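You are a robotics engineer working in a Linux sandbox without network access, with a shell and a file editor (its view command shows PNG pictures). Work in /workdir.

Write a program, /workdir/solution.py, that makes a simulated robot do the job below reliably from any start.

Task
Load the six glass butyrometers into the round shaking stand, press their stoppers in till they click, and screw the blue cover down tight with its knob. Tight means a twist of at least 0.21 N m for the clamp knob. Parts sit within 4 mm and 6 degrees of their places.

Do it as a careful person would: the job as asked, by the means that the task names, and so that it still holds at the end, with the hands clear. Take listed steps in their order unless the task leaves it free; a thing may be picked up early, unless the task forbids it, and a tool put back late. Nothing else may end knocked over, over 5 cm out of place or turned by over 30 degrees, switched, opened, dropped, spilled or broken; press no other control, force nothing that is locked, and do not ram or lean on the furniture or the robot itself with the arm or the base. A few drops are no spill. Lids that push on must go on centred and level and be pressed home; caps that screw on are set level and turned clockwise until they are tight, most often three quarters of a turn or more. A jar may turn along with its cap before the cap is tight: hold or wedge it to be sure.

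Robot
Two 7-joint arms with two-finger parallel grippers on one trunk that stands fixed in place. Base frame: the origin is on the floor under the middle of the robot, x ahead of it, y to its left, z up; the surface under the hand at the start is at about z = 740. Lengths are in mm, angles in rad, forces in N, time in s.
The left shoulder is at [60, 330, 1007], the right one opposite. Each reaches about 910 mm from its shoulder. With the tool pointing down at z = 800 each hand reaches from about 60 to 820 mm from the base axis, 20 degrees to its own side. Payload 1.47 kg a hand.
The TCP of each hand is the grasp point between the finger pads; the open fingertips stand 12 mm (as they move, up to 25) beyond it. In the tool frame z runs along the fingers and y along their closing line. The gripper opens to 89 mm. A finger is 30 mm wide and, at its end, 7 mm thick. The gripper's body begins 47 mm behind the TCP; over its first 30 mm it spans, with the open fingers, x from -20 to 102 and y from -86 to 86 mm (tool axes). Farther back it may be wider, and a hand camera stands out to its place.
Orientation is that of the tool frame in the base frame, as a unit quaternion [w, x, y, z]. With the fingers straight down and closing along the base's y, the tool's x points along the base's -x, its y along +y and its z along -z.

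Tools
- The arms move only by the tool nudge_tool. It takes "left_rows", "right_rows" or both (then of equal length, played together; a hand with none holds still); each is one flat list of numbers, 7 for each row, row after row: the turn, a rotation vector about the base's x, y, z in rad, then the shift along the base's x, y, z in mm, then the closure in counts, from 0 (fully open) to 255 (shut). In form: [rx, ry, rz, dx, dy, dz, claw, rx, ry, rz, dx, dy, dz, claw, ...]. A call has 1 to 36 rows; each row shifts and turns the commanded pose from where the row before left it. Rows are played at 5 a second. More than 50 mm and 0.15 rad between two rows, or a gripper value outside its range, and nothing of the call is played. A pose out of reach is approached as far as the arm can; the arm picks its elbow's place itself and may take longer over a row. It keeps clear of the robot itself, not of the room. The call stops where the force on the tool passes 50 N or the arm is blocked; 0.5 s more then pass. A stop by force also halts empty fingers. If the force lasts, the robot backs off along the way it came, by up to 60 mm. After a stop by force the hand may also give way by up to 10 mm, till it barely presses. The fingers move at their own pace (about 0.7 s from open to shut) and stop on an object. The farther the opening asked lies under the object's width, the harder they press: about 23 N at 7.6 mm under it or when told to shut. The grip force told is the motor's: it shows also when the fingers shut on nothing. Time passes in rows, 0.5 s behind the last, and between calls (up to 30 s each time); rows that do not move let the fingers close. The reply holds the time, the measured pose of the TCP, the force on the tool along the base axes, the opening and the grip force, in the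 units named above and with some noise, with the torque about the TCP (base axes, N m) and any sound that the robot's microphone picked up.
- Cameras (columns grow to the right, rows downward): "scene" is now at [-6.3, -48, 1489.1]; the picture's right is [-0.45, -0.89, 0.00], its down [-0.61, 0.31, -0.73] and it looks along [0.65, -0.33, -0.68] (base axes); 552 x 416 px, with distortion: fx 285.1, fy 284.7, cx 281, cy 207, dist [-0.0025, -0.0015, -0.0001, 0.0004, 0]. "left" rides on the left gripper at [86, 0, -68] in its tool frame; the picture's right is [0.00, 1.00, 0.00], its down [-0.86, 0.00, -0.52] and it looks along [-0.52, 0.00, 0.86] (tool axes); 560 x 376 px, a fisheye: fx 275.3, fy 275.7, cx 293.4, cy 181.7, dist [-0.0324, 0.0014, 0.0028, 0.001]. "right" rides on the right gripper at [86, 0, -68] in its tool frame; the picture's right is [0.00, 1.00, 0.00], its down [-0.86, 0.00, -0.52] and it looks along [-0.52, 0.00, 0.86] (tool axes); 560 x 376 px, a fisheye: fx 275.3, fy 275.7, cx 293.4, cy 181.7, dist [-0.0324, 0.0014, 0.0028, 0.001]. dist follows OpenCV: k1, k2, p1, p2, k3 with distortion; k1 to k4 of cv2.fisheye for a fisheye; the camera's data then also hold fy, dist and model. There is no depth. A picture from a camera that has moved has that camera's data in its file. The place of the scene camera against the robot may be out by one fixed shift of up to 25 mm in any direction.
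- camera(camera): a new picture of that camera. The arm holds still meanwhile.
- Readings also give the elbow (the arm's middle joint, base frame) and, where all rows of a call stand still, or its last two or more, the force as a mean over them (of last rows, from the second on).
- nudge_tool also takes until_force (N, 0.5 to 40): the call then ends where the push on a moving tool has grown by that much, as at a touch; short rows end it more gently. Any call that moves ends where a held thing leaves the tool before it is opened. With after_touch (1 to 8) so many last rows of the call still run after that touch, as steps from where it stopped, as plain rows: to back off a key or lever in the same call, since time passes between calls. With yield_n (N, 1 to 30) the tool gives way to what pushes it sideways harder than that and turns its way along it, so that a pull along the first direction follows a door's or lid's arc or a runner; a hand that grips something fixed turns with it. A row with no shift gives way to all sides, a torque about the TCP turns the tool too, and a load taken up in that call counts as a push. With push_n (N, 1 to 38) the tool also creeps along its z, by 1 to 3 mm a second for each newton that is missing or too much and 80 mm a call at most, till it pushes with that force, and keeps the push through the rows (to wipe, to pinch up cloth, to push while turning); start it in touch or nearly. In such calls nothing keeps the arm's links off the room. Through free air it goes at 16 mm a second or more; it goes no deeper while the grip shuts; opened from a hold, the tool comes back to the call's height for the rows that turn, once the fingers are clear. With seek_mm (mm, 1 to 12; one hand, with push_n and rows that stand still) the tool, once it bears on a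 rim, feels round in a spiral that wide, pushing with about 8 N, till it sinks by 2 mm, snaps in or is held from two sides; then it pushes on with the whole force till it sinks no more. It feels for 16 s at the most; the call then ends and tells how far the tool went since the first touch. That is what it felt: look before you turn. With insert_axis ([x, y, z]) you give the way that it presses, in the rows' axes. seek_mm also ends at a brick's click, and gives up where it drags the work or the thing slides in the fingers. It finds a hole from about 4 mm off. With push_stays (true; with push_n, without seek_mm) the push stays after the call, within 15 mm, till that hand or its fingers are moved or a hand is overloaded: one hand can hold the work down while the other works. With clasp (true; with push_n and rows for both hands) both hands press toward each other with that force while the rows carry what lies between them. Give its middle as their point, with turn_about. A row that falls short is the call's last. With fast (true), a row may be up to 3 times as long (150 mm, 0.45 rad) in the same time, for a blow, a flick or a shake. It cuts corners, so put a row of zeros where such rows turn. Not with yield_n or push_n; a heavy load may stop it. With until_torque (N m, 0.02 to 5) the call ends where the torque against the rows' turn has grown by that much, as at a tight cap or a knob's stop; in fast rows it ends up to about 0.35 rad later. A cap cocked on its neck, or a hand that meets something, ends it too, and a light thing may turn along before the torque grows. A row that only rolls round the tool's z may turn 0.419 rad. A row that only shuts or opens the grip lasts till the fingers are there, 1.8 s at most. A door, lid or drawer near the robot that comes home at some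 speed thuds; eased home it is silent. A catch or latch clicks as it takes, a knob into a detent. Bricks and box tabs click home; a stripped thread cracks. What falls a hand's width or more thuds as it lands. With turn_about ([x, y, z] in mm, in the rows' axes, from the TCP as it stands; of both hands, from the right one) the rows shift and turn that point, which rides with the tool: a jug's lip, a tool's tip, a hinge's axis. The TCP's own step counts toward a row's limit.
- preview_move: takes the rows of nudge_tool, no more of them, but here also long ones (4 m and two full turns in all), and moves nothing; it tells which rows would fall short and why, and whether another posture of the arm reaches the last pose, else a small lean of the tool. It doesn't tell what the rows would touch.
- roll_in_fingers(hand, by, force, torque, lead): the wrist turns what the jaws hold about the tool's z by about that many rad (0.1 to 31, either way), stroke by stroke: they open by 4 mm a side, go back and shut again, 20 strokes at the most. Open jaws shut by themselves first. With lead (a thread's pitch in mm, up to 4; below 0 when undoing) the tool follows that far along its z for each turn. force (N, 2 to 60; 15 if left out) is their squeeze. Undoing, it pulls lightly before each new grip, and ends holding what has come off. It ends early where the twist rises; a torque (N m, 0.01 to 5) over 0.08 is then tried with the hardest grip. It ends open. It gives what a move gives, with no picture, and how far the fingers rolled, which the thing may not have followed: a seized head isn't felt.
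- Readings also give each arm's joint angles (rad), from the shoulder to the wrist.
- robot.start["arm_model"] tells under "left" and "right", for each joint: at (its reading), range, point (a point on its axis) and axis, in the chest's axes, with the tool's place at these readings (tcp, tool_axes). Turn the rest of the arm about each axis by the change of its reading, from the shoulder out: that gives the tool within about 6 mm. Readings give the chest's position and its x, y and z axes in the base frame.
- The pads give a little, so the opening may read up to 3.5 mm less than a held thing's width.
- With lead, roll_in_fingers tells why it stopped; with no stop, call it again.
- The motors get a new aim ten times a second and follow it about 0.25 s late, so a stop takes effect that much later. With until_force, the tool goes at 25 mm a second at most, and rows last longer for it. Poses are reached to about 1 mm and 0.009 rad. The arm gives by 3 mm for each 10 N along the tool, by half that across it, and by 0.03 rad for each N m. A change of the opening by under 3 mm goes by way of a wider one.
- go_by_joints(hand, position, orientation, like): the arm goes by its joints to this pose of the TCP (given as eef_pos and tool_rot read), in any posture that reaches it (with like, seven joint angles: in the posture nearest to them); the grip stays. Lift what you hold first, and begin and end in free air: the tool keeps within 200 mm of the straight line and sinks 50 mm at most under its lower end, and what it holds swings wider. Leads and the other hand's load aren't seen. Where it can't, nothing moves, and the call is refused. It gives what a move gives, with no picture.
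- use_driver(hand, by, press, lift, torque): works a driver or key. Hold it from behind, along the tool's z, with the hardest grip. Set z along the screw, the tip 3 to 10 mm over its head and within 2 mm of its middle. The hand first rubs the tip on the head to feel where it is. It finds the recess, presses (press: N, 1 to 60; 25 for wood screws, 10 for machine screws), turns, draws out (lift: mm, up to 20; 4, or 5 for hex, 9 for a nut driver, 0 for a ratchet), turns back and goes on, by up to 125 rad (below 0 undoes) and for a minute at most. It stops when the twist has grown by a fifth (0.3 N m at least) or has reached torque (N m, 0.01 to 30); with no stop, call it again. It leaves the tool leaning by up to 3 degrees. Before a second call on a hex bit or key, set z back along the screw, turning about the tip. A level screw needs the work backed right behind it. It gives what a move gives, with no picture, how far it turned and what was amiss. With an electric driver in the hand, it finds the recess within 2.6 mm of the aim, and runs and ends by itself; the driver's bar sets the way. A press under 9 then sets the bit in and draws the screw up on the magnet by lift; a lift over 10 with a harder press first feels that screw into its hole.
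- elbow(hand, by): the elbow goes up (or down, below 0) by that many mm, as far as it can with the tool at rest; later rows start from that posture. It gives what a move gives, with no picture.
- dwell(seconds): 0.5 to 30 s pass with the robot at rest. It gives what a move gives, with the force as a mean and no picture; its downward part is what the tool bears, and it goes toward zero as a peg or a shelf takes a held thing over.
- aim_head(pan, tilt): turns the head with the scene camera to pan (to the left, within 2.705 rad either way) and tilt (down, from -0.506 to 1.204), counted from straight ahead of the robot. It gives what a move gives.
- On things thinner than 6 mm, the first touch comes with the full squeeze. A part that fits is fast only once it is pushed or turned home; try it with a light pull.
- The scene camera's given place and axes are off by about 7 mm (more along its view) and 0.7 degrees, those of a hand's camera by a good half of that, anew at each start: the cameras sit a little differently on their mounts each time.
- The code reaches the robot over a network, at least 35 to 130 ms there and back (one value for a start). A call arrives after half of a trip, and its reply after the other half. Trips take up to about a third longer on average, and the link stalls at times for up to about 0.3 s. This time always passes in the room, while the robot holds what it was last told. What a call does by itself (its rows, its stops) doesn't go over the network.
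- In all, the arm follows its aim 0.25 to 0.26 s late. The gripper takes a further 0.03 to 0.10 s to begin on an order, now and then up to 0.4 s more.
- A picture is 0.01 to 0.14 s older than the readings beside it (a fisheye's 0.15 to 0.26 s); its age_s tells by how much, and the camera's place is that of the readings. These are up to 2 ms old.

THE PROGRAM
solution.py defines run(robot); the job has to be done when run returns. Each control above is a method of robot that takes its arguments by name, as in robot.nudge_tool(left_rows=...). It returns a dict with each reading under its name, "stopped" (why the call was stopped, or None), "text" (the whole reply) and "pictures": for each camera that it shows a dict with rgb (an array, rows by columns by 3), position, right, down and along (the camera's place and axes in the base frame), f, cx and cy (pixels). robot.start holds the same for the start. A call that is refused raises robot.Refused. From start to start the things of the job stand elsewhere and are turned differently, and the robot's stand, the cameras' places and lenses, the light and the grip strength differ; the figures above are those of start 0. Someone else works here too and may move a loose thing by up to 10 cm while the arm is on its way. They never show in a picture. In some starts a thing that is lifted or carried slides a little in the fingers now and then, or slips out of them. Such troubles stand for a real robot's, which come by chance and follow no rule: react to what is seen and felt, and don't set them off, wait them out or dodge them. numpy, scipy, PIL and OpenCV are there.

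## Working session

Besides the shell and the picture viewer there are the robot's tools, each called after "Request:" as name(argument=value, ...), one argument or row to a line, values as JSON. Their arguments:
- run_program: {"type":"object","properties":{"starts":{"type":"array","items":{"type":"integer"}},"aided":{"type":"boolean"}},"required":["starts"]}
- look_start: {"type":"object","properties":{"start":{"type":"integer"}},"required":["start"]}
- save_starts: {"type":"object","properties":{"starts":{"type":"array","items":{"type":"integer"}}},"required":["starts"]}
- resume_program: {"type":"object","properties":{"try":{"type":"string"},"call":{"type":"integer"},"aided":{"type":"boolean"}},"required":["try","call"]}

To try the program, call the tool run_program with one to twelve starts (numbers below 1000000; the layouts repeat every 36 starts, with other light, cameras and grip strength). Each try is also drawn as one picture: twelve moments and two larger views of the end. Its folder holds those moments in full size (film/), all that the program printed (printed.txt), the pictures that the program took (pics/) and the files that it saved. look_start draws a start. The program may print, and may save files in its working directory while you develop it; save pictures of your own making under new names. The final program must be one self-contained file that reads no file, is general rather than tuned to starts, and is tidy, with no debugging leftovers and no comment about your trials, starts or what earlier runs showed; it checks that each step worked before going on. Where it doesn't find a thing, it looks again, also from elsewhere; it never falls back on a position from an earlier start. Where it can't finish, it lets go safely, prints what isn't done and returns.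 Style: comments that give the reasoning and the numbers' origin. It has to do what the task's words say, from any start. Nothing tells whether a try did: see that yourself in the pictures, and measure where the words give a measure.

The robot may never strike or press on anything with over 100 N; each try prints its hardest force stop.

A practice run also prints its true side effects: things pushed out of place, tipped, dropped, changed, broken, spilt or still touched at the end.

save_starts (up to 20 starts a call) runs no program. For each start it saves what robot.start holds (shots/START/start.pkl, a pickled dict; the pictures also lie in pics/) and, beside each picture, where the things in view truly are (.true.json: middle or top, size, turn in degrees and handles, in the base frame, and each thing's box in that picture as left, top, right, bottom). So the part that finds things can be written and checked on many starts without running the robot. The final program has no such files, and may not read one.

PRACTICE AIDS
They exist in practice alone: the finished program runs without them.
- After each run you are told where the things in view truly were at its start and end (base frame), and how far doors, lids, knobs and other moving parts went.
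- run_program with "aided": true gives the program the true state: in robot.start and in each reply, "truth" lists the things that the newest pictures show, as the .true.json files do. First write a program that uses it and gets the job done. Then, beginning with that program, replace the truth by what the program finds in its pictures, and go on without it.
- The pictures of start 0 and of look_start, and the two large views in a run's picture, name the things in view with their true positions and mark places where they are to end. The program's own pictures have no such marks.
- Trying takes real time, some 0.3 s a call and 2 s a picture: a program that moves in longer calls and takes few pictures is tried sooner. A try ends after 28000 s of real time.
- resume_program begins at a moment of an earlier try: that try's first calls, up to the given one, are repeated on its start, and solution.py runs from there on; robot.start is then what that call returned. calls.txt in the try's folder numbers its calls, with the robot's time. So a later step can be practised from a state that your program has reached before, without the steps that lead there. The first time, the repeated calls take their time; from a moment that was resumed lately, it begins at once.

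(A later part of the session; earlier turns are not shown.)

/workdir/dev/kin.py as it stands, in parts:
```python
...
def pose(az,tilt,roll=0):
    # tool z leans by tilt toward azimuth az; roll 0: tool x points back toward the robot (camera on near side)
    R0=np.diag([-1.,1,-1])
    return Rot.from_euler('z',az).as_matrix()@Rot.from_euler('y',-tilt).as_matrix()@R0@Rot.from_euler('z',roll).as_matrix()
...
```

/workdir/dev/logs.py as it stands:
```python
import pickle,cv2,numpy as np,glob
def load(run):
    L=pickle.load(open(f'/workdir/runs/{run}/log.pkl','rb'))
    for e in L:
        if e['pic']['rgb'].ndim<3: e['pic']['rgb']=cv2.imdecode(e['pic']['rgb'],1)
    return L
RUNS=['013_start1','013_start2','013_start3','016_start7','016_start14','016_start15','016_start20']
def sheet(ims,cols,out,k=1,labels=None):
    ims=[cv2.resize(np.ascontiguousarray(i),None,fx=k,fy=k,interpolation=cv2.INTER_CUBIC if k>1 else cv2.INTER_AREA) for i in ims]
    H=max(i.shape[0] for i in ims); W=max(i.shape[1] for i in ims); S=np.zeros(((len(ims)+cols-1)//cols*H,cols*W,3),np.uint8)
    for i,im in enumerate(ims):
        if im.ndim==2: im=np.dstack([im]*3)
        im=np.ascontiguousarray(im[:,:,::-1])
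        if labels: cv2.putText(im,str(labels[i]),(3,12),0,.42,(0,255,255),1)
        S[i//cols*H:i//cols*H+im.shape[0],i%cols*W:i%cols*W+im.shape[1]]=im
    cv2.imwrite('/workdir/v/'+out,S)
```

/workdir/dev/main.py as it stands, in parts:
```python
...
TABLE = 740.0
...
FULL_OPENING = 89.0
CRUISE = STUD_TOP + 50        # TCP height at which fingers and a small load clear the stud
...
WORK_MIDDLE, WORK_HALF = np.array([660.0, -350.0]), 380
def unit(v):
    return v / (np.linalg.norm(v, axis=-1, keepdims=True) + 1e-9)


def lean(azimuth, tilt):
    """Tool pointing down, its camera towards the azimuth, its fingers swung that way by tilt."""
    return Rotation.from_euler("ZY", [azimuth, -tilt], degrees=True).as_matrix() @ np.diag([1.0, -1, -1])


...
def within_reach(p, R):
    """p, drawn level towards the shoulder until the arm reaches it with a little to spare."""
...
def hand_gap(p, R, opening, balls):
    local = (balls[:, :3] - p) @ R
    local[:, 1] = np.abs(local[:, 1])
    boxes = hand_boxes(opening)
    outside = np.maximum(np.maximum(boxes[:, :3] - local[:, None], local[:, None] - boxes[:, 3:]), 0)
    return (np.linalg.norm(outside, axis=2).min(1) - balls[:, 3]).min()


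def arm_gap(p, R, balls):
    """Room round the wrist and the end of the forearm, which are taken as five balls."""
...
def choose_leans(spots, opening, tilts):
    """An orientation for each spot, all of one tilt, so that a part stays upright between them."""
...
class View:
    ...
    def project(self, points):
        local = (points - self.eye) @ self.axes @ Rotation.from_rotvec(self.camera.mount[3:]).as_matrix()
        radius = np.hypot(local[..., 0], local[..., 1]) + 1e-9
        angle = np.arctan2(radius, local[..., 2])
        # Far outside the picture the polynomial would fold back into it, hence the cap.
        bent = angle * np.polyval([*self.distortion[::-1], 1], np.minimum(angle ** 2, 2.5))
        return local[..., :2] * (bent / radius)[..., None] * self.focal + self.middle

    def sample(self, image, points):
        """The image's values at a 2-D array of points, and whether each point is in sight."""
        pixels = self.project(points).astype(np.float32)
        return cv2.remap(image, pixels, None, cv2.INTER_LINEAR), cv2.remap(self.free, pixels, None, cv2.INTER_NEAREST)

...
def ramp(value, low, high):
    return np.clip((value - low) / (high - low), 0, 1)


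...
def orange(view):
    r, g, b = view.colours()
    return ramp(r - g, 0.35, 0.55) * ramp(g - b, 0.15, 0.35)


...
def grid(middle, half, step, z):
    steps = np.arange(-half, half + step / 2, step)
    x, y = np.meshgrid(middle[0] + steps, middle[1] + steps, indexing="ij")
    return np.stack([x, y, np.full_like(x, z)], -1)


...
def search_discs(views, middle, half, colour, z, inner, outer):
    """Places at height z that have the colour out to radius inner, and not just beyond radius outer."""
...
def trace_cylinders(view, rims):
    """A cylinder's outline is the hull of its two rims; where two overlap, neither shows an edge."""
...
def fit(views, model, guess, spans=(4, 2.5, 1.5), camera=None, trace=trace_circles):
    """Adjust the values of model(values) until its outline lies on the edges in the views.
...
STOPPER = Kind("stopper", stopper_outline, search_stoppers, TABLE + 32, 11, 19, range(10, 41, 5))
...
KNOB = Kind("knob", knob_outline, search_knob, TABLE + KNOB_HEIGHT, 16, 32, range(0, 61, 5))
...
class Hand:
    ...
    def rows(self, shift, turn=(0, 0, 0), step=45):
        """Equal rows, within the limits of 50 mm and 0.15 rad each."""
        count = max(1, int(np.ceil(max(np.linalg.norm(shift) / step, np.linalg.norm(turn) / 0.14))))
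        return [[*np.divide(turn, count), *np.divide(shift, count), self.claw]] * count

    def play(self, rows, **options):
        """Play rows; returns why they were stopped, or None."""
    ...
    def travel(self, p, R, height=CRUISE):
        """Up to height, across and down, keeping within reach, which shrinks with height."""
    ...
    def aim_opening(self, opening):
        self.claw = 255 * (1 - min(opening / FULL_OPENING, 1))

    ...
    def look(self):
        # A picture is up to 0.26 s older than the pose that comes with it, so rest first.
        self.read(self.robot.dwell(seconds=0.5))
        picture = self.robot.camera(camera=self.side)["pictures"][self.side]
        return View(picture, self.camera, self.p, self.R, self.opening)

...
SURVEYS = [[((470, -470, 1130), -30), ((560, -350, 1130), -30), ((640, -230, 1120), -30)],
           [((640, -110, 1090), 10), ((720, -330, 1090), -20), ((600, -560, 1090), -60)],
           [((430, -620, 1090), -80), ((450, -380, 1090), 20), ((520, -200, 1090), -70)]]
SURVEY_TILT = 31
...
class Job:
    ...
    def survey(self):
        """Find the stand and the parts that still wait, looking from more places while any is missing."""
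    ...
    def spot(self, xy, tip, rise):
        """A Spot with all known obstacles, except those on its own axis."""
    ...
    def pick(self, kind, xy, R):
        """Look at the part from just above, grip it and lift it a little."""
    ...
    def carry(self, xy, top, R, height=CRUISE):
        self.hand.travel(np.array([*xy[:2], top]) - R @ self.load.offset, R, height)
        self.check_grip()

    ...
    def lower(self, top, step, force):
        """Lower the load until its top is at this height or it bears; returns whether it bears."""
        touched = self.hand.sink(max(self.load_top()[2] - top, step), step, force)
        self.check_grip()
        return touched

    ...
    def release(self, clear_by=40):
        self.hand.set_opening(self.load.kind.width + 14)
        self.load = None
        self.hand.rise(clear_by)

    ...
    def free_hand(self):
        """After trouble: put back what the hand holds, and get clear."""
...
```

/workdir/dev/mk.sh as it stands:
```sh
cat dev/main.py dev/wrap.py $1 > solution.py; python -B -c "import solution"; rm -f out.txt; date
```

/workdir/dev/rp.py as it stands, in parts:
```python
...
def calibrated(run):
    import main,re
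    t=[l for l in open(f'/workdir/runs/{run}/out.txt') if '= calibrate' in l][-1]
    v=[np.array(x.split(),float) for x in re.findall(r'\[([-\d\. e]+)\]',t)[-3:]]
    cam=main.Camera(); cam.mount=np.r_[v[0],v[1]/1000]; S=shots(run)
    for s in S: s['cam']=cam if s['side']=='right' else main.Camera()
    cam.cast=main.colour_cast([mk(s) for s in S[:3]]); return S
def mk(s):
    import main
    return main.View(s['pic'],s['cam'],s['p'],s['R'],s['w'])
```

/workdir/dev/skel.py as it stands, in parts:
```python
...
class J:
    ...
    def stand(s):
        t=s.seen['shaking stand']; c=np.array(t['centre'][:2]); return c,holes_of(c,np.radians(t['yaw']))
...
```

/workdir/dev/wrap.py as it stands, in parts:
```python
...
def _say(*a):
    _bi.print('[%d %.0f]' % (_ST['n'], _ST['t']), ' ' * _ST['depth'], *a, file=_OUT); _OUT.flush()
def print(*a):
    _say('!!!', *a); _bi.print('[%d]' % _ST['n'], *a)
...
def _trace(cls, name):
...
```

View /workdir/v/a.png

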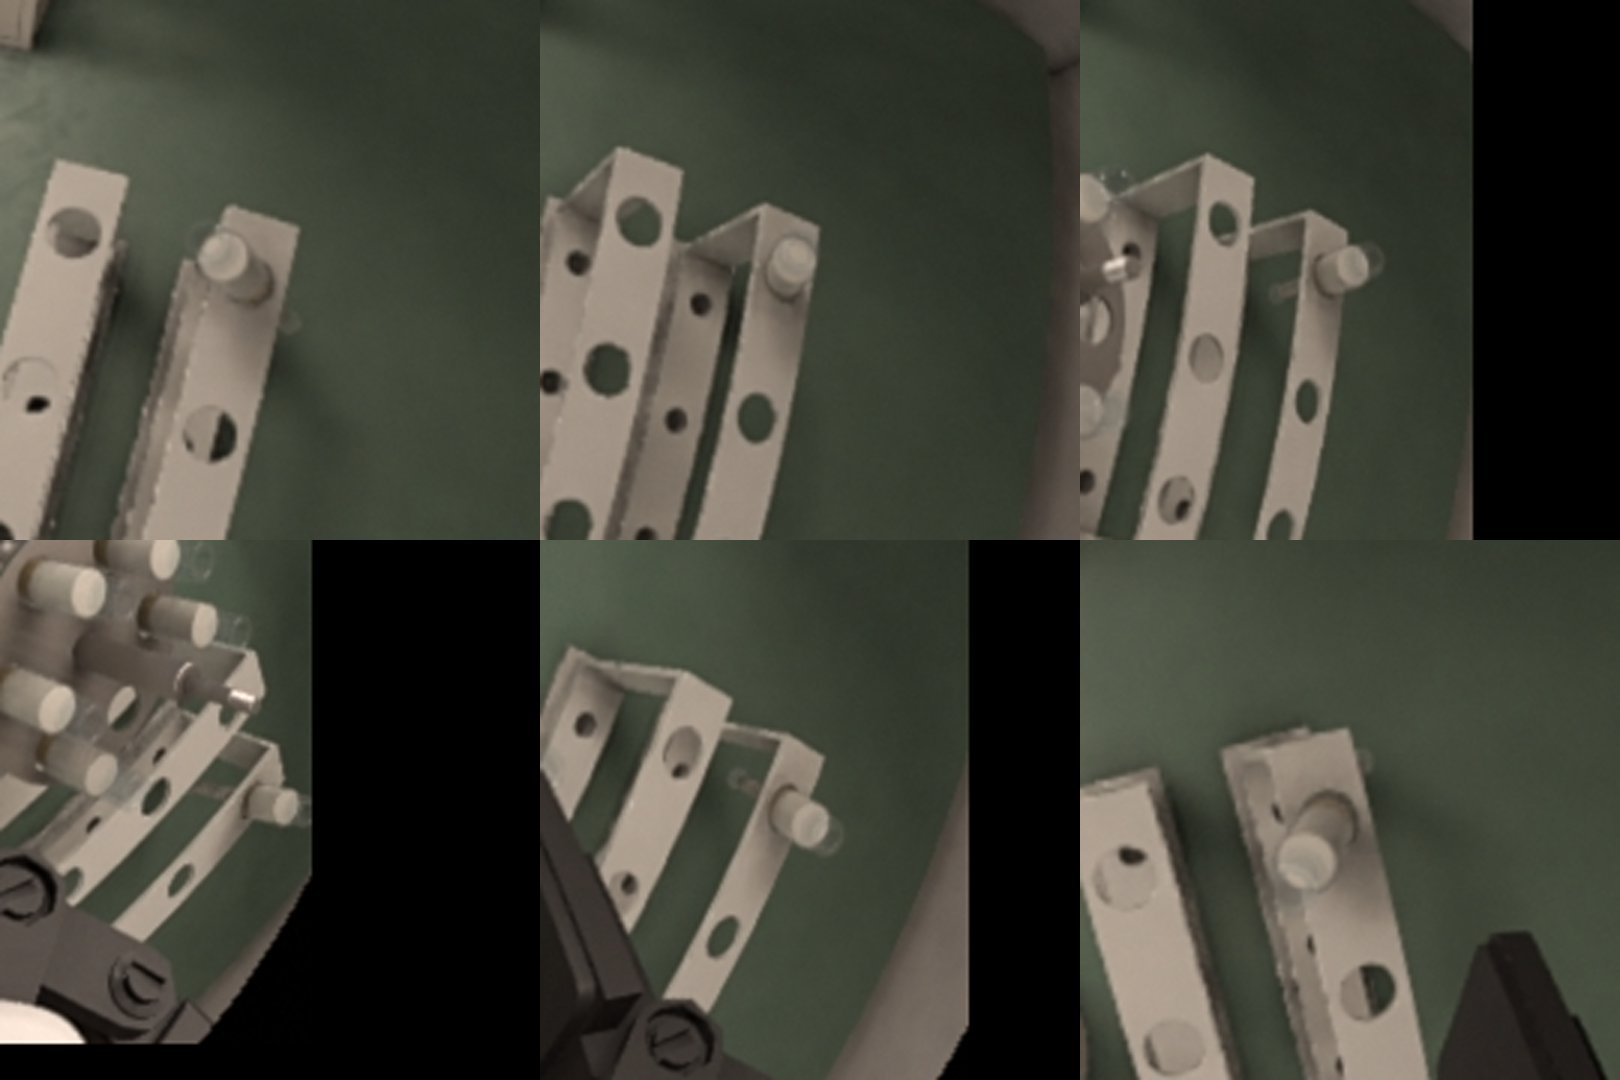

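```bash
cd /workdir/dev && cat > s3.py <<'E'
from rp import *; from main import *
ims=[];lab=[]
for run in ('021_start1','021_start5','021_start23','021_start11'):
    S=calibrated(run); V=[mk(s) for s in S[-3:]]
    for t in S[-3]['truth']:
        if t['name'] not in('rubber stopper',): continue
        print(run,{k:t[k] for k in t if k not in('name','box')})
        if t['tilt']<10: continue
        for v,s in list(zip(V,S[-3:]))[:2]:
            x,y=v.project(np.array(t['centre'])).astype(int); pad=cv2.copyMakeBorder(s['pic']['rgb'],22,22,22,22,cv2.BORDER_CONSTANT)
            ims.append(pad[y:y+44,x:x+44]); lab.append('%s %d z%d'%(run[9:],t['tilt'],t['centre'][2]))
sheet(ims,8,'a.png',4,lab)
E
python s3.py
```

```text
021_start1 {'centre': [645.0, -172.0, 766.0], 'size': [20.0, 20.0, 26.0], 'yaw': -123.0, 'tilt': 76, 'foot_top_z': [751.0, 781.0]}
021_start1 {'centre': [688.0, -130.0, 759.0], 'size': [20.0, 20.0, 26.0], 'yaw': -141.0, 'tilt': 0, 'foot_top_z': [746.0, 772.0]}
021_start1 {'centre': [674.0, -241.0, 753.0], 'size': [20.0, 20.0, 26.0], 'yaw': 49.0, 'tilt': 180, 'foot_top_z': [740.0, 766.0]}
021_start1 {'centre': [725.0, -167.0, 759.0], 'size': [20.0, 20.0, 26.0], 'yaw': -145.0, 'tilt': 0, 'foot_top_z': [746.0, 772.0]}
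021_start1 {'centre': [717.0, -250.0, 766.0], 'size': [20.0, 20.0, 26.0], 'yaw': -160.0, 'tilt': 49, 'foot_top_z': [747.0, 785.0]}
021_start1 {'centre': [806.0, -178.0, 750.0], 'size': [20.0, 20.0, 26.0], 'yaw': -105.0, 'tilt': 90, 'foot_top_z': [736.0, 764.0]}
021_start5 {'centre': [616.0, -194.0, 750.0], 'size': [20.0, 20.0, 26.0], 'yaw': -24.0, 'tilt': 90, 'foot_top_z': [737.0, 763.0]}
021_start5 {'centre': [720.0, -116.0, 753.0], 'size': [20.0, 20.0, 26.0], 'yaw': 62.0, 'tilt': 180, 'foot_top_z': [740.0, 766.0]}
021_start5 {'centre': [682.0, -208.0, 759.0], 'size': [20.0, 20.0, 26.0], 'yaw': -141.0, 'tilt': 0, 'foot_top_z': [746.0, 772.0]}
021_start5 {'centre': [729.0, -164.0, 764.0], 'size': [20.0, 20.0, 26.0], 'yaw': -141.0, 'tilt': 35, 'foot_top_z': [747.0, 782.0]}
021_start5 {'centre': [719.0, -246.0, 759.0], 'size': [20.0, 20.0, 26.0], 'yaw': -144.0, 'tilt': 0, 'foot_top_z': [746.0, 772.0]}
021_start5 {'centre': [776.0, -140.0, 750.0], 'size': [20.0, 20.0, 26.0], 'yaw': -59.0, 'tilt': 90, 'foot_top_z': [739.0, 761.0]}
021_start23 {'centre': [648.0, -176.0, 765.0], 'size': [20.0, 20.0, 26.0], 'yaw': -139.0, 'tilt': 33, 'foot_top_z': [747.0, 782.0]}
021_start23 {'centre': [687.0, -129.0, 759.0], 'size': [20.0, 20.0, 26.0], 'yaw': -143.0, 'tilt': 0, 'foot_top_z': [746.0, 772.0]}
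021_start23 {'centre': [668.0, -242.0, 753.0], 'size': [20.0, 20.0, 26.0], 'yaw': 74.0, 'tilt': 180, 'foot_top_z': [740.0, 766.0]}
021_start23 {'centre': [766.0, -133.0, 750.0], 'size': [20.0, 20.0, 26.0], 'yaw': -165.0, 'tilt': 90, 'foot_top_z': [738.0, 762.0]}
021_start23 {'centre': [744.0, -229.0, 753.0], 'size': [20.0, 20.0, 26.0], 'yaw': 48.0, 'tilt': 180, 'foot_top_z': [740.0, 766.0]}
021_start23 {'centre': [772.0, -237.0, 753.0], 'size': [20.0, 20.0, 26.0], 'yaw': -141.0, 'tilt': 180, 'foot_top_z': [740.0, 766.0]}
```

View /workdir/v/a.png

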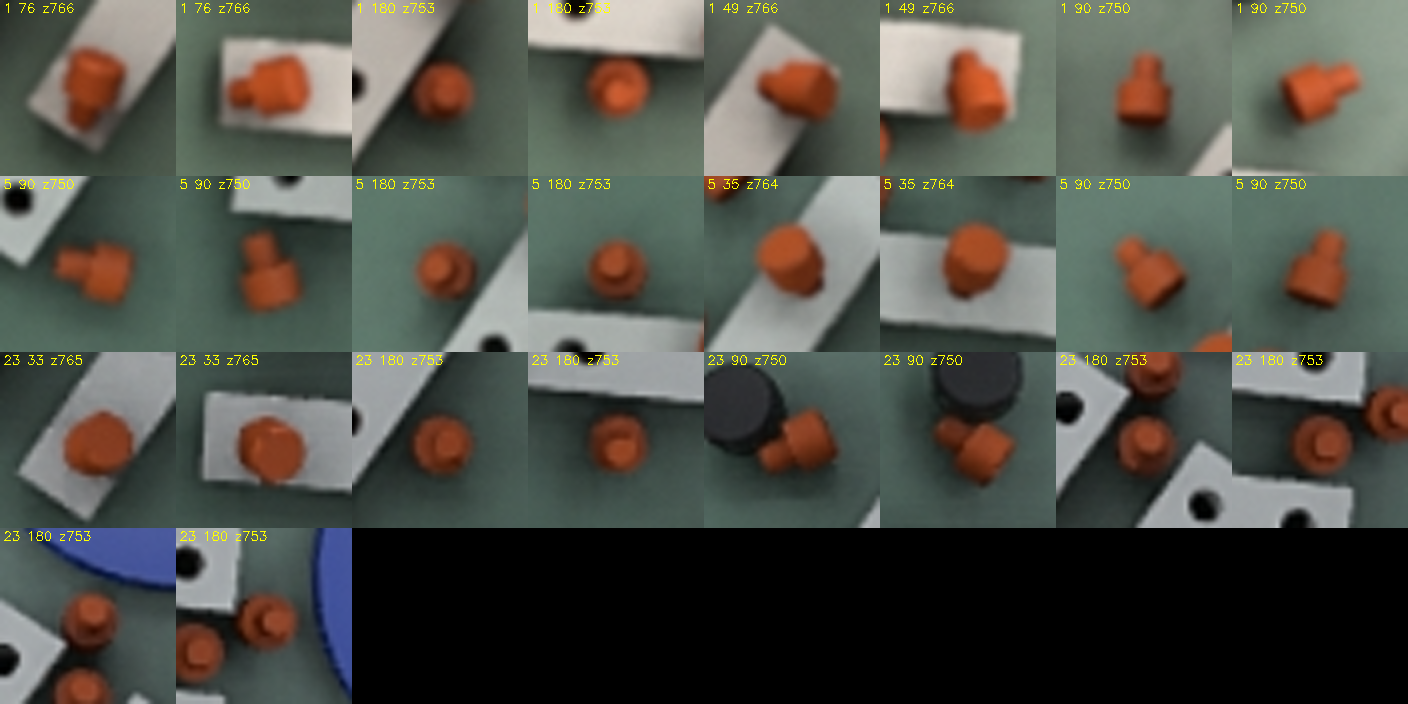

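```bash
cd /workdir/dev && cat > s4.py <<'E'
from rp import *; from main import *
ims=[];lab=[]
for run in ('021_start11','021_start1'):
    S=calibrated(run); n=0
    for s in S[9:]:
        for t in s['truth']:
            if t['name']!='clamp knob': continue
            v=mk(s); d=np.linalg.norm(v.eye-t['centre']); x,y=v.project(np.array(t['centre'])).astype(int)
            if not(20<x<540 and 20<y<356) or (d>330 and n>3) or (run=='021_start11' and t['tilt']<10): continue
            h=int(275*26/d); pad=cv2.copyMakeBorder(s['pic']['rgb'],h,h,h,h,cv2.BORDER_CONSTANT); n+=1
            ims.append(cv2.resize(np.clip(pad[y:y+2*h,x:x+2*h]*1.8,0,255).astype(np.uint8),(170,170),interpolation=cv2.INTER_CUBIC)); lab.append('%s t%d d%d'%(run[9:],t['tilt'],d))
sheet(ims[:24],8,'a.png',1,lab)
E
python s4.py
```

```text
(no output)
```

View /workdir/v/a.png

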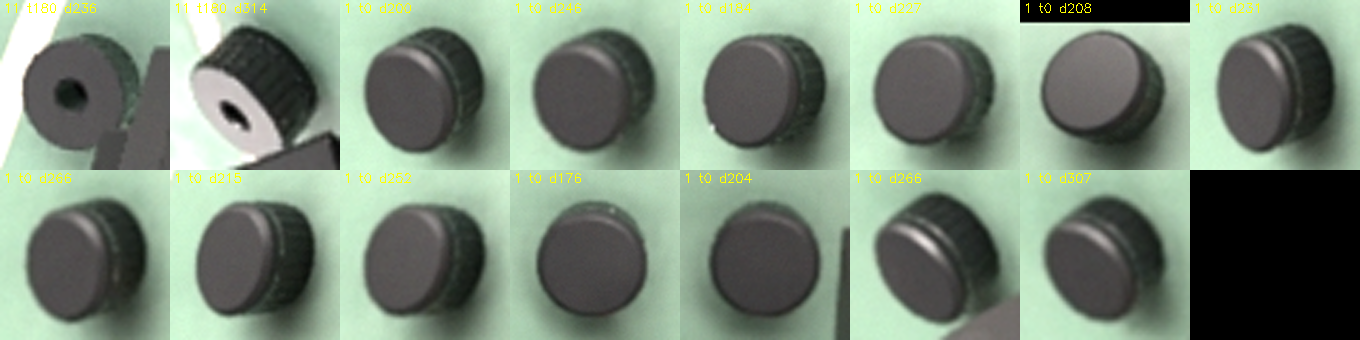

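```bash
cd /workdir/dev && cat > s5.py <<'E'
from rp import *; from main import *; import time
def rims(profile,pose):
    axis=unit(pose[3:6]); a=np.linspace(0,2*np.pi,24,endpoint=False); u=unit(np.cross(axis,[0.8,0.5,0.33])); ring=np.outer(np.cos(a),u)+np.outer(np.sin(a),np.cross(axis,u))
    return np.array([np.vstack([pose[:3]+r*ring-d*axis for d in ds]) for r,*ds in profile])
def contrast(views,maps,shape):
    out=[]
    for v,m in zip(views,maps):
        loc,n=trace_cylinders(v,shape); px=v.project(loc(shape))
        probes=(px[:,None]+np.array([-1,1])[:,None]*n[:,None]).astype(np.float32)
        val=cv2.remap(m,probes,None,cv2.INTER_LINEAR); seen=cv2.remap(v.free,probes,None,cv2.INTER_NEAREST).min(1)>0
        out.append((val[:,0]-val[:,1])[seen])
    return np.concatenate(out).mean()
AX=[-lean(h,t)[:,2] for t in (0,30,60,90,180) for h in range(0,360,30 if t%180 else 360)]
P=[(10,-7,7),(5.5,7,19)]
if __name__=='__main__':
  for run in ('021_start1','021_start5','021_start23'):
    S=calibrated(run); V=[mk(s) for s in S[-3:]]; M=[orange(v) for v in V]
    C=search_discs(V,WORK_MIDDLE,WORK_HALF,orange,TABLE+18,7,18); print(len(C))
    for t in S[-3]['truth']:
        if t['name']!='rubber stopper': continue
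        c=np.array(t['centre']); xy=min(C,key=lambda p:np.linalg.norm(p-c[:2])); t0=time.time()
        G=[np.r_[xy,z,ax] for ax in AX for z in (750,768)]
        G.sort(key=lambda g:-contrast(V,M,rims(P,g)))
        res=[fit(V,lambda x:rims(P,x),g,(4,2.5,1.5),trace=trace_cylinders) for g in G[:30]]
        sc=[contrast(V,M,rims(P,f.values)) for f in res]; o=np.argsort(sc)[::-1]; f=res[o[0]]; ax=unit(f.values[3:])
        other=[sc[i] for i in o if unit(res[i].values[3:])@ax<0.9]
        print(run,c,t['tilt'],'|',f.values[:3]-6*ax-c,'%.0f rank %d sup %.2f con %.2f other %.2f  %.1fs'%(np.degrees(np.arccos(ax[2])),o[0],f.support,sc[o[0]],other[0] if other else 0,time.time()-t0))
E
python s5.py
```

```text
9
021_start1 [ 645. -172.  766.] 76 | [ 4.03 -0.91 10.11] 175 rank 2 sup 0.82 con 0.51 other 0.51  1.9s
021_start1 [ 688. -130.  759.] 0 | [0.33 2.86 2.03] 17 rank 9 sup 0.88 con 0.46 other 0.43  1.8s
021_start1 [ 674. -241.  753.] 180 | [ 0.26  0.26 -8.39] 7 rank 19 sup 0.73 con 0.88 other 0.59  1.8s
021_start1 [ 725. -167.  759.] 0 | [0.16 1.78 4.  ] 9 rank 5 sup 0.90 con 0.44 other 0.38  1.9s
021_start1 [ 717. -250.  766.] 49 | [ 0.53 -0.1  -2.76] 18 rank 4 sup 0.99 con 0.61 other 0.60  1.8s
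021_start1 [ 806. -178.  750.] 90 | [-5.32  1.24  9.42] 174 rank 1 sup 0.86 con 0.53 other 0.53  1.8s
8
021_start5 [ 616. -194.  750.] 90 | [ -5.88  -4.19 -21.88] 8 rank 22 sup 0.41 con 0.74 other 0.70  1.8s
021_start5 [ 720. -116.  753.] 180 | [ -0.09   2.48 -10.63] 12 rank 7 sup 0.81 con 0.78 other 0.65  1.9s
021_start5 [ 682. -208.  759.] 0 | [-0.74 -0.14  1.77] 2 rank 22 sup 0.99 con 0.54 other 0.54  1.9s
021_start5 [ 729. -164.  764.] 35 | [ 0.86  0.97 -1.18] 13 rank 15 sup 0.77 con 0.76 other 0.75  1.9s
021_start5 [ 719. -246.  759.] 0 | [-0.83 -0.46  3.61] 14 rank 27 sup 0.96 con 0.53 other 0.47  1.9s
021_start5 [ 776. -140.  750.] 90 | [-4.61 -2.76  2.41] 16 rank 22 sup 0.71 con 0.70 other 0.65  1.8s
12
021_start23 [ 648. -176.  765.] 33 | [ 0.88 -4.05 -0.12] 19 rank 18 sup 0.85 con 0.67 other 0.65  1.9s
021_start23 [ 687. -129.  759.] 0 | [-0.17  0.41  7.38] 12 rank 17 sup 0.96 con 0.72 other 0.68  1.8s
021_start23 [ 668. -242.  753.] 180 | [ -1.59  -1.96 -16.22] 12 rank 13 sup 0.49 con 0.92 other 0.88  1.8s
021_start23 [ 766. -133.  750.] 90 | [-1.5   0.95  2.75] 47 rank 26 sup 0.68 con 0.65 other 0.53  1.9s
021_start23 [ 744. -229.  753.] 180 | [  1.7   -0.98 -11.85] 10 rank 2 sup 0.88 con 0.75 other 0.75  1.9s
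021_start23 [ 772. -237.  753.] 180 | [  3.45  -1.83 -19.63] 13 rank 17 sup 0.73 con 0.69 other 0.61  1.9s
```

```bash
cd /workdir/dev && cat > s6.py <<'E'
from s5 import *
ims=[];lab=[]
for run in ('021_start1','021_start5'):
    S=calibrated(run); V=[mk(s) for s in S[-3:]]; M=[orange(v) for v in V]
    for t in S[-3]['truth']:
        if t['name']!='rubber stopper' or t['tilt']<10: continue
        c=np.array(t['centre']); 
        G=[np.r_[c-6*lean(h,t['tilt'])[:,2],-lean(h,t['tilt'])[:,2]] for h in range(0,360,5)]
        sc=[contrast(V,M,rims(P,g)) for g in G]; g=G[np.argmax(sc)]; print(t['tilt'],max(sc),min(sc))
        for v,s,m in list(zip(V,S[-3:],M))[:2]:
            x,y=v.project(c).astype(int); loc,n=trace_cylinders(v,rims(P,g)); px=v.project(loc(rims(P,g)))
            for src in (s['pic']['rgb'],np.dstack([m*255]*3).astype(np.uint8)):
                im=cv2.resize(src[y-16:y+16,x-16:x+16],None,fx=6,fy=6,interpolation=cv2.INTER_NEAREST)
                for p,q in zip(px,n):
                    a=(p-[x-16,y-16]+.5)*6; cv2.line(im,tuple(a.astype(int)),tuple((a+6*q).astype(int)),(0,255,0),1); cv2.circle(im,tuple(a.astype(int)),1,(0,0,255),-1)
                ims.append(im)
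sheet(ims,8,'a.png',1)
E
python s6.py
```

```text
76 0.33229282 0.027343467
180 0.64890206 0.64890206
49 0.40591624 0.043450847
90 0.35504684 0.012909821
90 0.59679615 0.012108046
180 0.5331819 0.5331819
35 0.3663073 0.09378803
90 0.4565714 0.01985334
```

View /workdir/v/a.png

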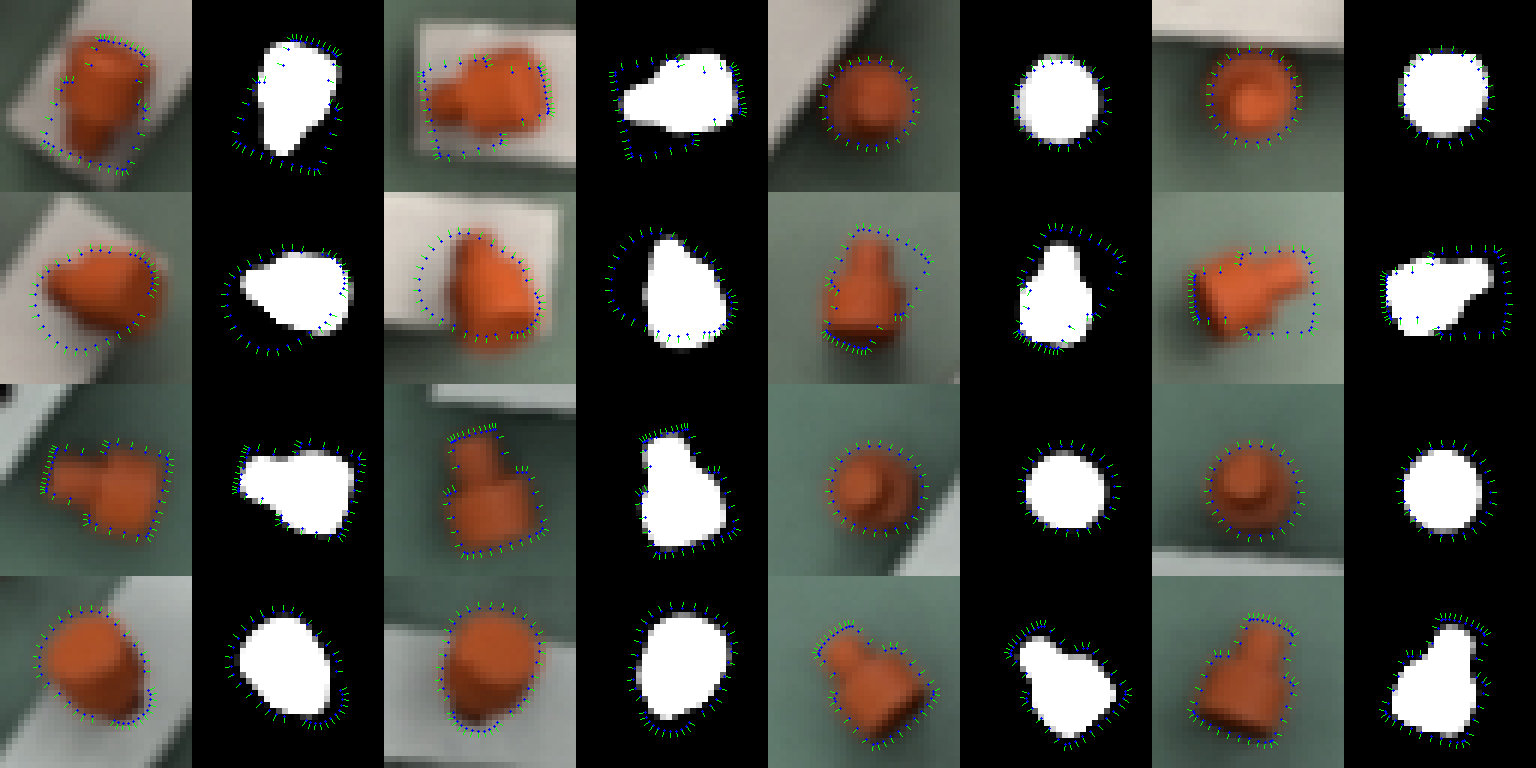

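```bash
cd /workdir/dev && cat > s7.py <<'E'
from s5 import *
COMPASS=np.array([f(np.arange(64)*np.pi/32) for f in (np.cos,np.sin)],np.float32)
def fit_sil(views,colour,model,guesses,near,size,keep=6,shrink=0.5):
    patches=[]
    for view in views:
        across=unit(np.cross(near-view.eye,[0.6,0.8,0])); other=unit(np.cross(near-view.eye,across))
        points=near+grid((0,0),size,size/14,0)[...,:2]@[across,other]
        values,seen=view.sample(colour(view),points)
        patches.append((view,(view.project(points[seen>0])@COMPASS).astype(np.float32),values[seen>0]))
    def misses(v):
        shape=model(v)
        return np.concatenate([ramp((px[:,None]-(view.project(shape)@COMPASS).max(1)).max(2).min(1)+shrink,1.5,-1.5)-val for view,px,val in patches])
    guesses=sorted(guesses,key=lambda g:(misses(g)**2).sum())[:keep]
    return [least_squares(misses,g,x_scale=[1,1,1,.1,.1,.1],max_nfev=15) for g in guesses]
if __name__=='__main__':
  for run in ('021_start1','021_start5','021_start23'):
    S=calibrated(run); V=[mk(s) for s in S[-3:]]
    C=search_discs(V,WORK_MIDDLE,WORK_HALF,orange,TABLE+18,7,18); print(len(C))
    for t in S[-3]['truth']:
        if t['name']!='rubber stopper': continue
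        c=np.array(t['centre']); xy=min(C,key=lambda p:np.linalg.norm(p-c[:2])); t0=time.time()
        G=[np.r_[np.r_[xy,z]+3*ax,ax] for ax in AX for z in (750,768)]
        res=fit_sil(V,orange,lambda x:rims(P,x),G,np.r_[xy,758],26,keep=16,shrink=.8)
        sc=[r.cost for r in res]; o=np.argsort(sc); f=res[o[0]]; ax=unit(f.x[3:])
        other=[(sc[i],np.degrees(np.arccos(unit(res[i].x[3:])[2]))) for i in o if unit(res[i].x[3:])@ax<0.9]
        print(run,c,t['tilt'],'|',f.x[:3]-6*ax-c,'%.0f rank %d cost %.1f other %s  %.1fs'%(np.degrees(np.arccos(ax[2])),o[0],sc[o[0]],np.round(other[:1],1),time.time()-t0))
E
python s7.py; cat > s8.py <<'E'
from s5 import *
S=calibrated('020_start16'); T=[s for s in S if s['i']>185][:9]; V=[mk(s) for s in T]
print([t for t in T[0]['truth'] if t['tilt']>10])
hole=np.array([548,-612,863.5]); PT=[(10.6,27.1,61)]
for VV in (V,V[:3],V[5:8]):
  t0=time.time(); res=[]
  for ax in [-lean(h,t)[:,2] for t in (0,11,22) for h in range(0,360,360 if t==0 else 60 if t<15 else 30)]:
    model=lambda v:rims(PT,np.r_[hole+v,v])
    res.append(fit(VV,model,75*ax,(5,2.5,1.5),trace=trace_cylinders))
  res.sort(key=lambda f:-f.support)
  for f in res[:6]: ax=unit(f.values); print(f.values,hole+f.values-95*ax,'%.0f %.2f %d'%(np.degrees(np.arccos(ax[2])),f.support,f.seen))
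  print(time.time()-t0)
E
python s8.py
```

```text
9
021_start1 [ 645. -172.  766.] 76 | [ -2.06   2.46 -12.81] 56 rank 0 cost 6.4 other [[  6.6 144.7]]  1.2s
021_start1 [ 688. -130.  759.] 0 | [0.38 0.64 9.67] 169 rank 5 cost 2.7 other [[ 2.7 10.7]]  1.1s
021_start1 [ 674. -241.  753.] 180 | [ 0.48  3.54 13.9 ] 167 rank 9 cost 3.5 other [[ 3.5 14.8]]  1.2s
021_start1 [ 725. -167.  759.] 0 | [ 1.02  2.05 -6.74] 6 rank 2 cost 2.7 other [[  2.7 174. ]]  1.1s
021_start1 [ 717. -250.  766.] 49 | [ 1.47  0.05 -8.62] 32 rank 6 cost 4.4 other [[  4.9 138.9]]  1.2s
021_start1 [ 806. -178.  750.] 90 | [  4.61   1.48 -12.13] 149 rank 5 cost 6.5 other [[ 6.6 65.5]]  1.2s
8
021_start5 [ 616. -194.  750.] 90 | [-0.99  1.17 -2.62] 62 rank 1 cost 6.7 other [[  7.4 109.5]]  1.2s
021_start5 [ 720. -116.  753.] 180 | [-0.05  1.87 -5.9 ] 18 rank 3 cost 2.4 other [[  2.4 161.6]]  1.2s
021_start5 [ 682. -208.  759.] 0 | [-0.43 -0.09  7.93] 178 rank 6 cost 2.4 other [[2.4 2.1]]  1.1s
021_start5 [ 729. -164.  764.] 35 | [ 0.42  0.67 -1.54] 23 rank 6 cost 3.5 other [[  4.  143.1]]  1.1s
021_start5 [ 719. -246.  759.] 0 | [-0.65  0.72  9.05] 174 rank 1 cost 2.1 other [[2.1 5.5]]  1.1s
021_start5 [ 776. -140.  750.] 90 | [ 1.05  1.42 -5.63] 84 rank 6 cost 7.5 other [[  8.2 134.3]]  1.1s
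12
021_start23 [ 648. -176.  765.] 33 | [-1.32  0.55 -1.94] 28 rank 0 cost 2.9 other [[  3.  156.8]]  1.1s
021_start23 [ 687. -129.  759.] 0 | [-0.73  0.24  0.33] 2 rank 8 cost 3.0 other [[  3.  177.8]]  1.1s
021_start23 [ 668. -242.  753.] 180 | [ 0.29  2.09 -2.82] 4 rank 8 cost 3.3 other [[  3.3 175.7]]  1.0s
021_start23 [ 766. -133.  750.] 90 | [-2.03  1.02 10.08] 51 rank 0 cost 8.9 other [[  9.  143.6]]  1.1s
021_start23 [ 744. -229.  753.] 180 | [-3.63  2.66 12.94] 156 rank 9 cost 46.6 other [[46.6 23.8]]  1.1s
021_start23 [ 772. -237.  753.] 180 | [ -1.1    0.54 -11.02] 143 rank 5 cost 57.7 other [[ 57.7 173.2]]  1.1s
[{'name': 'butyrometer', 'centre': [544.0, -619.0, 844.0], 'size': [24.0, 24.0, 190.0], 'yaw': -147.0, 'tilt': 25, 'foot_top_z': [751.0, 937.0]}]
[13.22 28.63 66.39] [ 544.13 -620.38  844.07] 25 0.87 219
[13.21 28.62 66.4 ] [ 544.13 -620.37  844.08] 25 0.86 218
[12.16 27.25 65.76] [ 544.16 -620.6   842.75] 24 0.63 221
[13.3  27.34 65.75] [ 543.86 -620.52  843.02] 25 0.56 226
[ 2.62 -4.94 63.36] [ 546.71 -609.56  832.22] 5 0.32 245
[  4.39 -10.37  62.71] [ 545.84 -606.91  832.7 ] 10 0.30 253
1.4552419185638428
[13.24 29.07 66.73] [ 544.24 -620.26  844.54] 26 0.86 88
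[13.22 29.   66.72] [ 544.23 -620.26  844.49] 26 0.81 88
[12.83 27.42 65.65] [ 543.97 -620.61  842.88] 25 0.70 88
[ 32.84 -12.19  46.5 ] [ 527.25 -604.3   834.12] 37 0.43 106
[ 4.4  -6.41 62.83] [ 545.8  -608.79  832.05] 7 0.42 102
[ 4.31 -6.58 62.79] [ 545.84 -608.7   832.02] 7 0.40 102
0.6597316265106201
[13.48 28.5  66.05] [ 543.98 -620.49  843.82] 26 0.81 85
[13.46 28.45 66.09] [ 543.99 -620.47  843.82] 25 0.80 84
[17.72 21.21 61.37] [ 540.71 -620.73  838.25] 24 0.51 92
[10.92 19.7  65.67] [ 543.98 -619.26  839.31] 19 0.45 85
[-16.68  12.5   49.57] [ 560.79 -621.58  825.5 ] 23 0.37 93
[14.18  0.84 62.18] [ 541.06 -612.41  833.07] 13 0.36 91
0.6758890151977539
```

```bash
cd /workdir/dev && cat > s9.py <<'E'
from s7 import *
for run in ('021_start1','021_start5','021_start23'):
    S=calibrated(run); V=[mk(s) for s in S[-15:-6]]
    C=search_discs(V,WORK_MIDDLE,WORK_HALF,orange,TABLE+18,7,18); print(len(C))
    for t in S[-3]['truth']:
        if t['name']!='rubber stopper': continue
        c=np.array(t['centre']); xy=min(C,key=lambda p:np.linalg.norm(p-c[:2])); t0=time.time()
        G=[np.r_[np.r_[xy,z]+3*ax,ax] for ax in AX for z in (750,768)]
        VV=[v for v in V if v.sample(v.free,np.array([[[*xy,758.]]]))[1][0,0]>0]
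        res=fit_sil(VV,orange,lambda x:rims(P,x),G,np.r_[xy,758],26,keep=12,shrink=.8)
        sc=[r.cost for r in res]; o=np.argsort(sc); f=res[o[0]]; ax=unit(f.x[3:])
        other=[(sc[i],np.degrees(np.arccos(unit(res[i].x[3:])[2]))) for i in o if unit(res[i].x[3:])@ax<0.9]
        print(run,c,t['tilt'],len(VV),'|',f.x[:3]-6*ax-c,'%.0f rank %d cost %.1f other %s  %.1fs'%(np.degrees(np.arccos(ax[2])),o[0],sc[o[0]],np.round(other[:1],1),time.time()-t0))
E
python s9.py
```

```text
7
021_start1 [ 645. -172.  766.] 76 6 | [-0.23  1.74 -0.01] 71 rank 9 cost 23.8 other [[ 36.1 163.7]]  1.5s
021_start1 [ 688. -130.  759.] 0 5 | [1.73 3.32 0.21] 19 rank 7 cost 13.4 other [[ 13.7 161.6]]  1.2s
021_start1 [ 674. -241.  753.] 180 8 | [1.59 1.67 3.48] 178 rank 3 cost 41.2 other [[42.4 12.9]]  1.7s
021_start1 [ 725. -167.  759.] 0 7 | [1.55 2.56 0.18] 17 rank 5 cost 20.0 other [[ 20.3 163.2]]  1.7s
021_start1 [ 717. -250.  766.] 49 7 | [ 1.46  0.66 -2.13] 34 rank 1 cost 15.4 other [[ 22.6 148.5]]  1.9s
021_start1 [ 806. -178.  750.] 90 6 | [1.27 0.88 0.17] 94 rank 8 cost 24.4 other [[30.2 15.6]]  1.8s
7
021_start5 [ 616. -194.  750.] 90 7 | [0.35 1.51 2.22] 67 rank 7 cost 22.1 other [[ 28.6 135.4]]  2.1s
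021_start5 [ 720. -116.  753.] 180 6 | [ 1.21  2.84 -6.19] 26 rank 6 cost 16.3 other [[ 16.7 156.3]]  1.8s
021_start5 [ 682. -208.  759.] 0 7 | [-0.34 -0.38 12.46] 173 rank 10 cost 13.9 other [[14.   7.8]]  1.9s
021_start5 [ 729. -164.  764.] 35 6 | [1.09 1.13 0.47] 16 rank 7 cost 82.6 other [[ 90.8 119. ]]  1.8s
021_start5 [ 719. -246.  759.] 0 7 | [-1.03  0.54 12.02] 171 rank 2 cost 15.1 other [[15.2  9.7]]  1.6s
021_start5 [ 776. -140.  750.] 90 5 | [ 0.62  0.94 -0.7 ] 67 rank 6 cost 87.0 other [[ 94.3 162.4]]  1.5s
7
021_start23 [ 648. -176.  765.] 33 6 | [-0.82  0.32 -0.63] 24 rank 1 cost 8.7 other [[ 10.7 160.6]]  1.7s
021_start23 [ 687. -129.  759.] 0 5 | [0.21 1.63 0.42] 15 rank 8 cost 9.1 other [[  9.2 163.7]]  1.5s
021_start23 [ 668. -242.  753.] 180 7 | [0.02 0.85 3.63] 177 rank 10 cost 15.1 other [[15.5  5.1]]  2.2s
021_start23 [ 766. -133.  750.] 90 5 | [-0.22  1.96  3.51] 67 rank 10 cost 29.0 other [[ 31.6 139.5]]  1.8s
021_start23 [ 744. -229.  753.] 180 7 | [ 2.75  1.82 -5.51] 25 rank 8 cost 168.7 other [[169.8 152. ]]  2.7s
021_start23 [ 772. -237.  753.] 180 7 | [-1.12  0.23  1.42] 176 rank 9 cost 152.4 other [[153.4   4.9]]  2.4s
```

```bash
cd /workdir && cat > dev/x3.py <<'E'

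def close_views(J, xy, top, looks):
    h = J.hand; balls = J.spot(np.array(xy), top, 0).balls; views = []
    for azimuth, tilt in looks:
        R = lean(azimuth, tilt); p = within_reach([*xy, top + 65], R)
        while p[2] < CRUISE and min(hand_gap(p, R, FULL_OPENING, balls), arm_gap(p, R, balls) - 15) < 15:
            p = within_reach(p + [0, 0, 20], R)
        h.travel(p, R); views.append(h.look())
    return views
Job.close_views = close_views; _trace(Job, 'close_views')
def _run(robot):
    J = Job(robot); h = J.hand; J.survey()
    rng = np.random.default_rng(int(abs(J.stand[0] * 100)))
    def drop(kind, xy, rise):
        try:
            R, = choose_leans([J.spot(xy, kind.top - kind.depth, 60)], kind.width + 14, kind.tilts)
            J.pick(kind, xy, R)
            h.play(h.rows([0, 0, rise], step=25) if rise > 1 else h.rows([0, 0, 0]))
            h.aim_opening(kind.width + 7); h.play(h.rows([0, 0, 50], step=25) + h.rows([0, 0, 0]) * 6)
        except Trouble as e: _say('trouble', e); h.aim_opening(kind.width + 14); h.play(h.rows([0, 0, 40]))
        J.load = None
    for xy in list(J.loose[STOPPER]): drop(STOPPER, xy, int(rng.uniform(-8, 30)))
    try:
        xy = J.loose[KNOB][0]; R, = choose_leans([J.spot(xy, KNOB.top - KNOB.depth, 60)], 48, [60]); J.pick(KNOB, xy, R)
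        J.carry(np.array([520., -170]) + rng.uniform(-30, 30, 2), TABLE + 32, lean(rng.uniform(-90, 50), -30)); J.lower(TABLE + 14, 2, 3); J.release()
    except Trouble as e: _say('trouble', e); J.free_hand()
    h.aim_opening(89); T = {}
    for poses in SURVEYS:
        for p, az in poses:
            h.travel(np.array(p, float), lean(az, SURVEY_TILT)); h.look()
            for t in _ST['truth']: T[tuple(np.round(np.array(t['centre'][:2]) / 6))] = t
    for t in T.values():
        if t['name'] in ('rubber stopper', 'clamp knob'):
            _say('STRAY', t)
            try: J.close_views(np.array(t['centre'][:2]) + rng.uniform(-3, 3, 2), TABLE + 40, ((-100, 0), (-20, 0), (60, 0), (-20, 40)))
            except Trouble as e: _say('trouble', e)
E
sh dev/mk.sh dev/x3.py
```

```text
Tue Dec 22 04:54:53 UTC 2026
```

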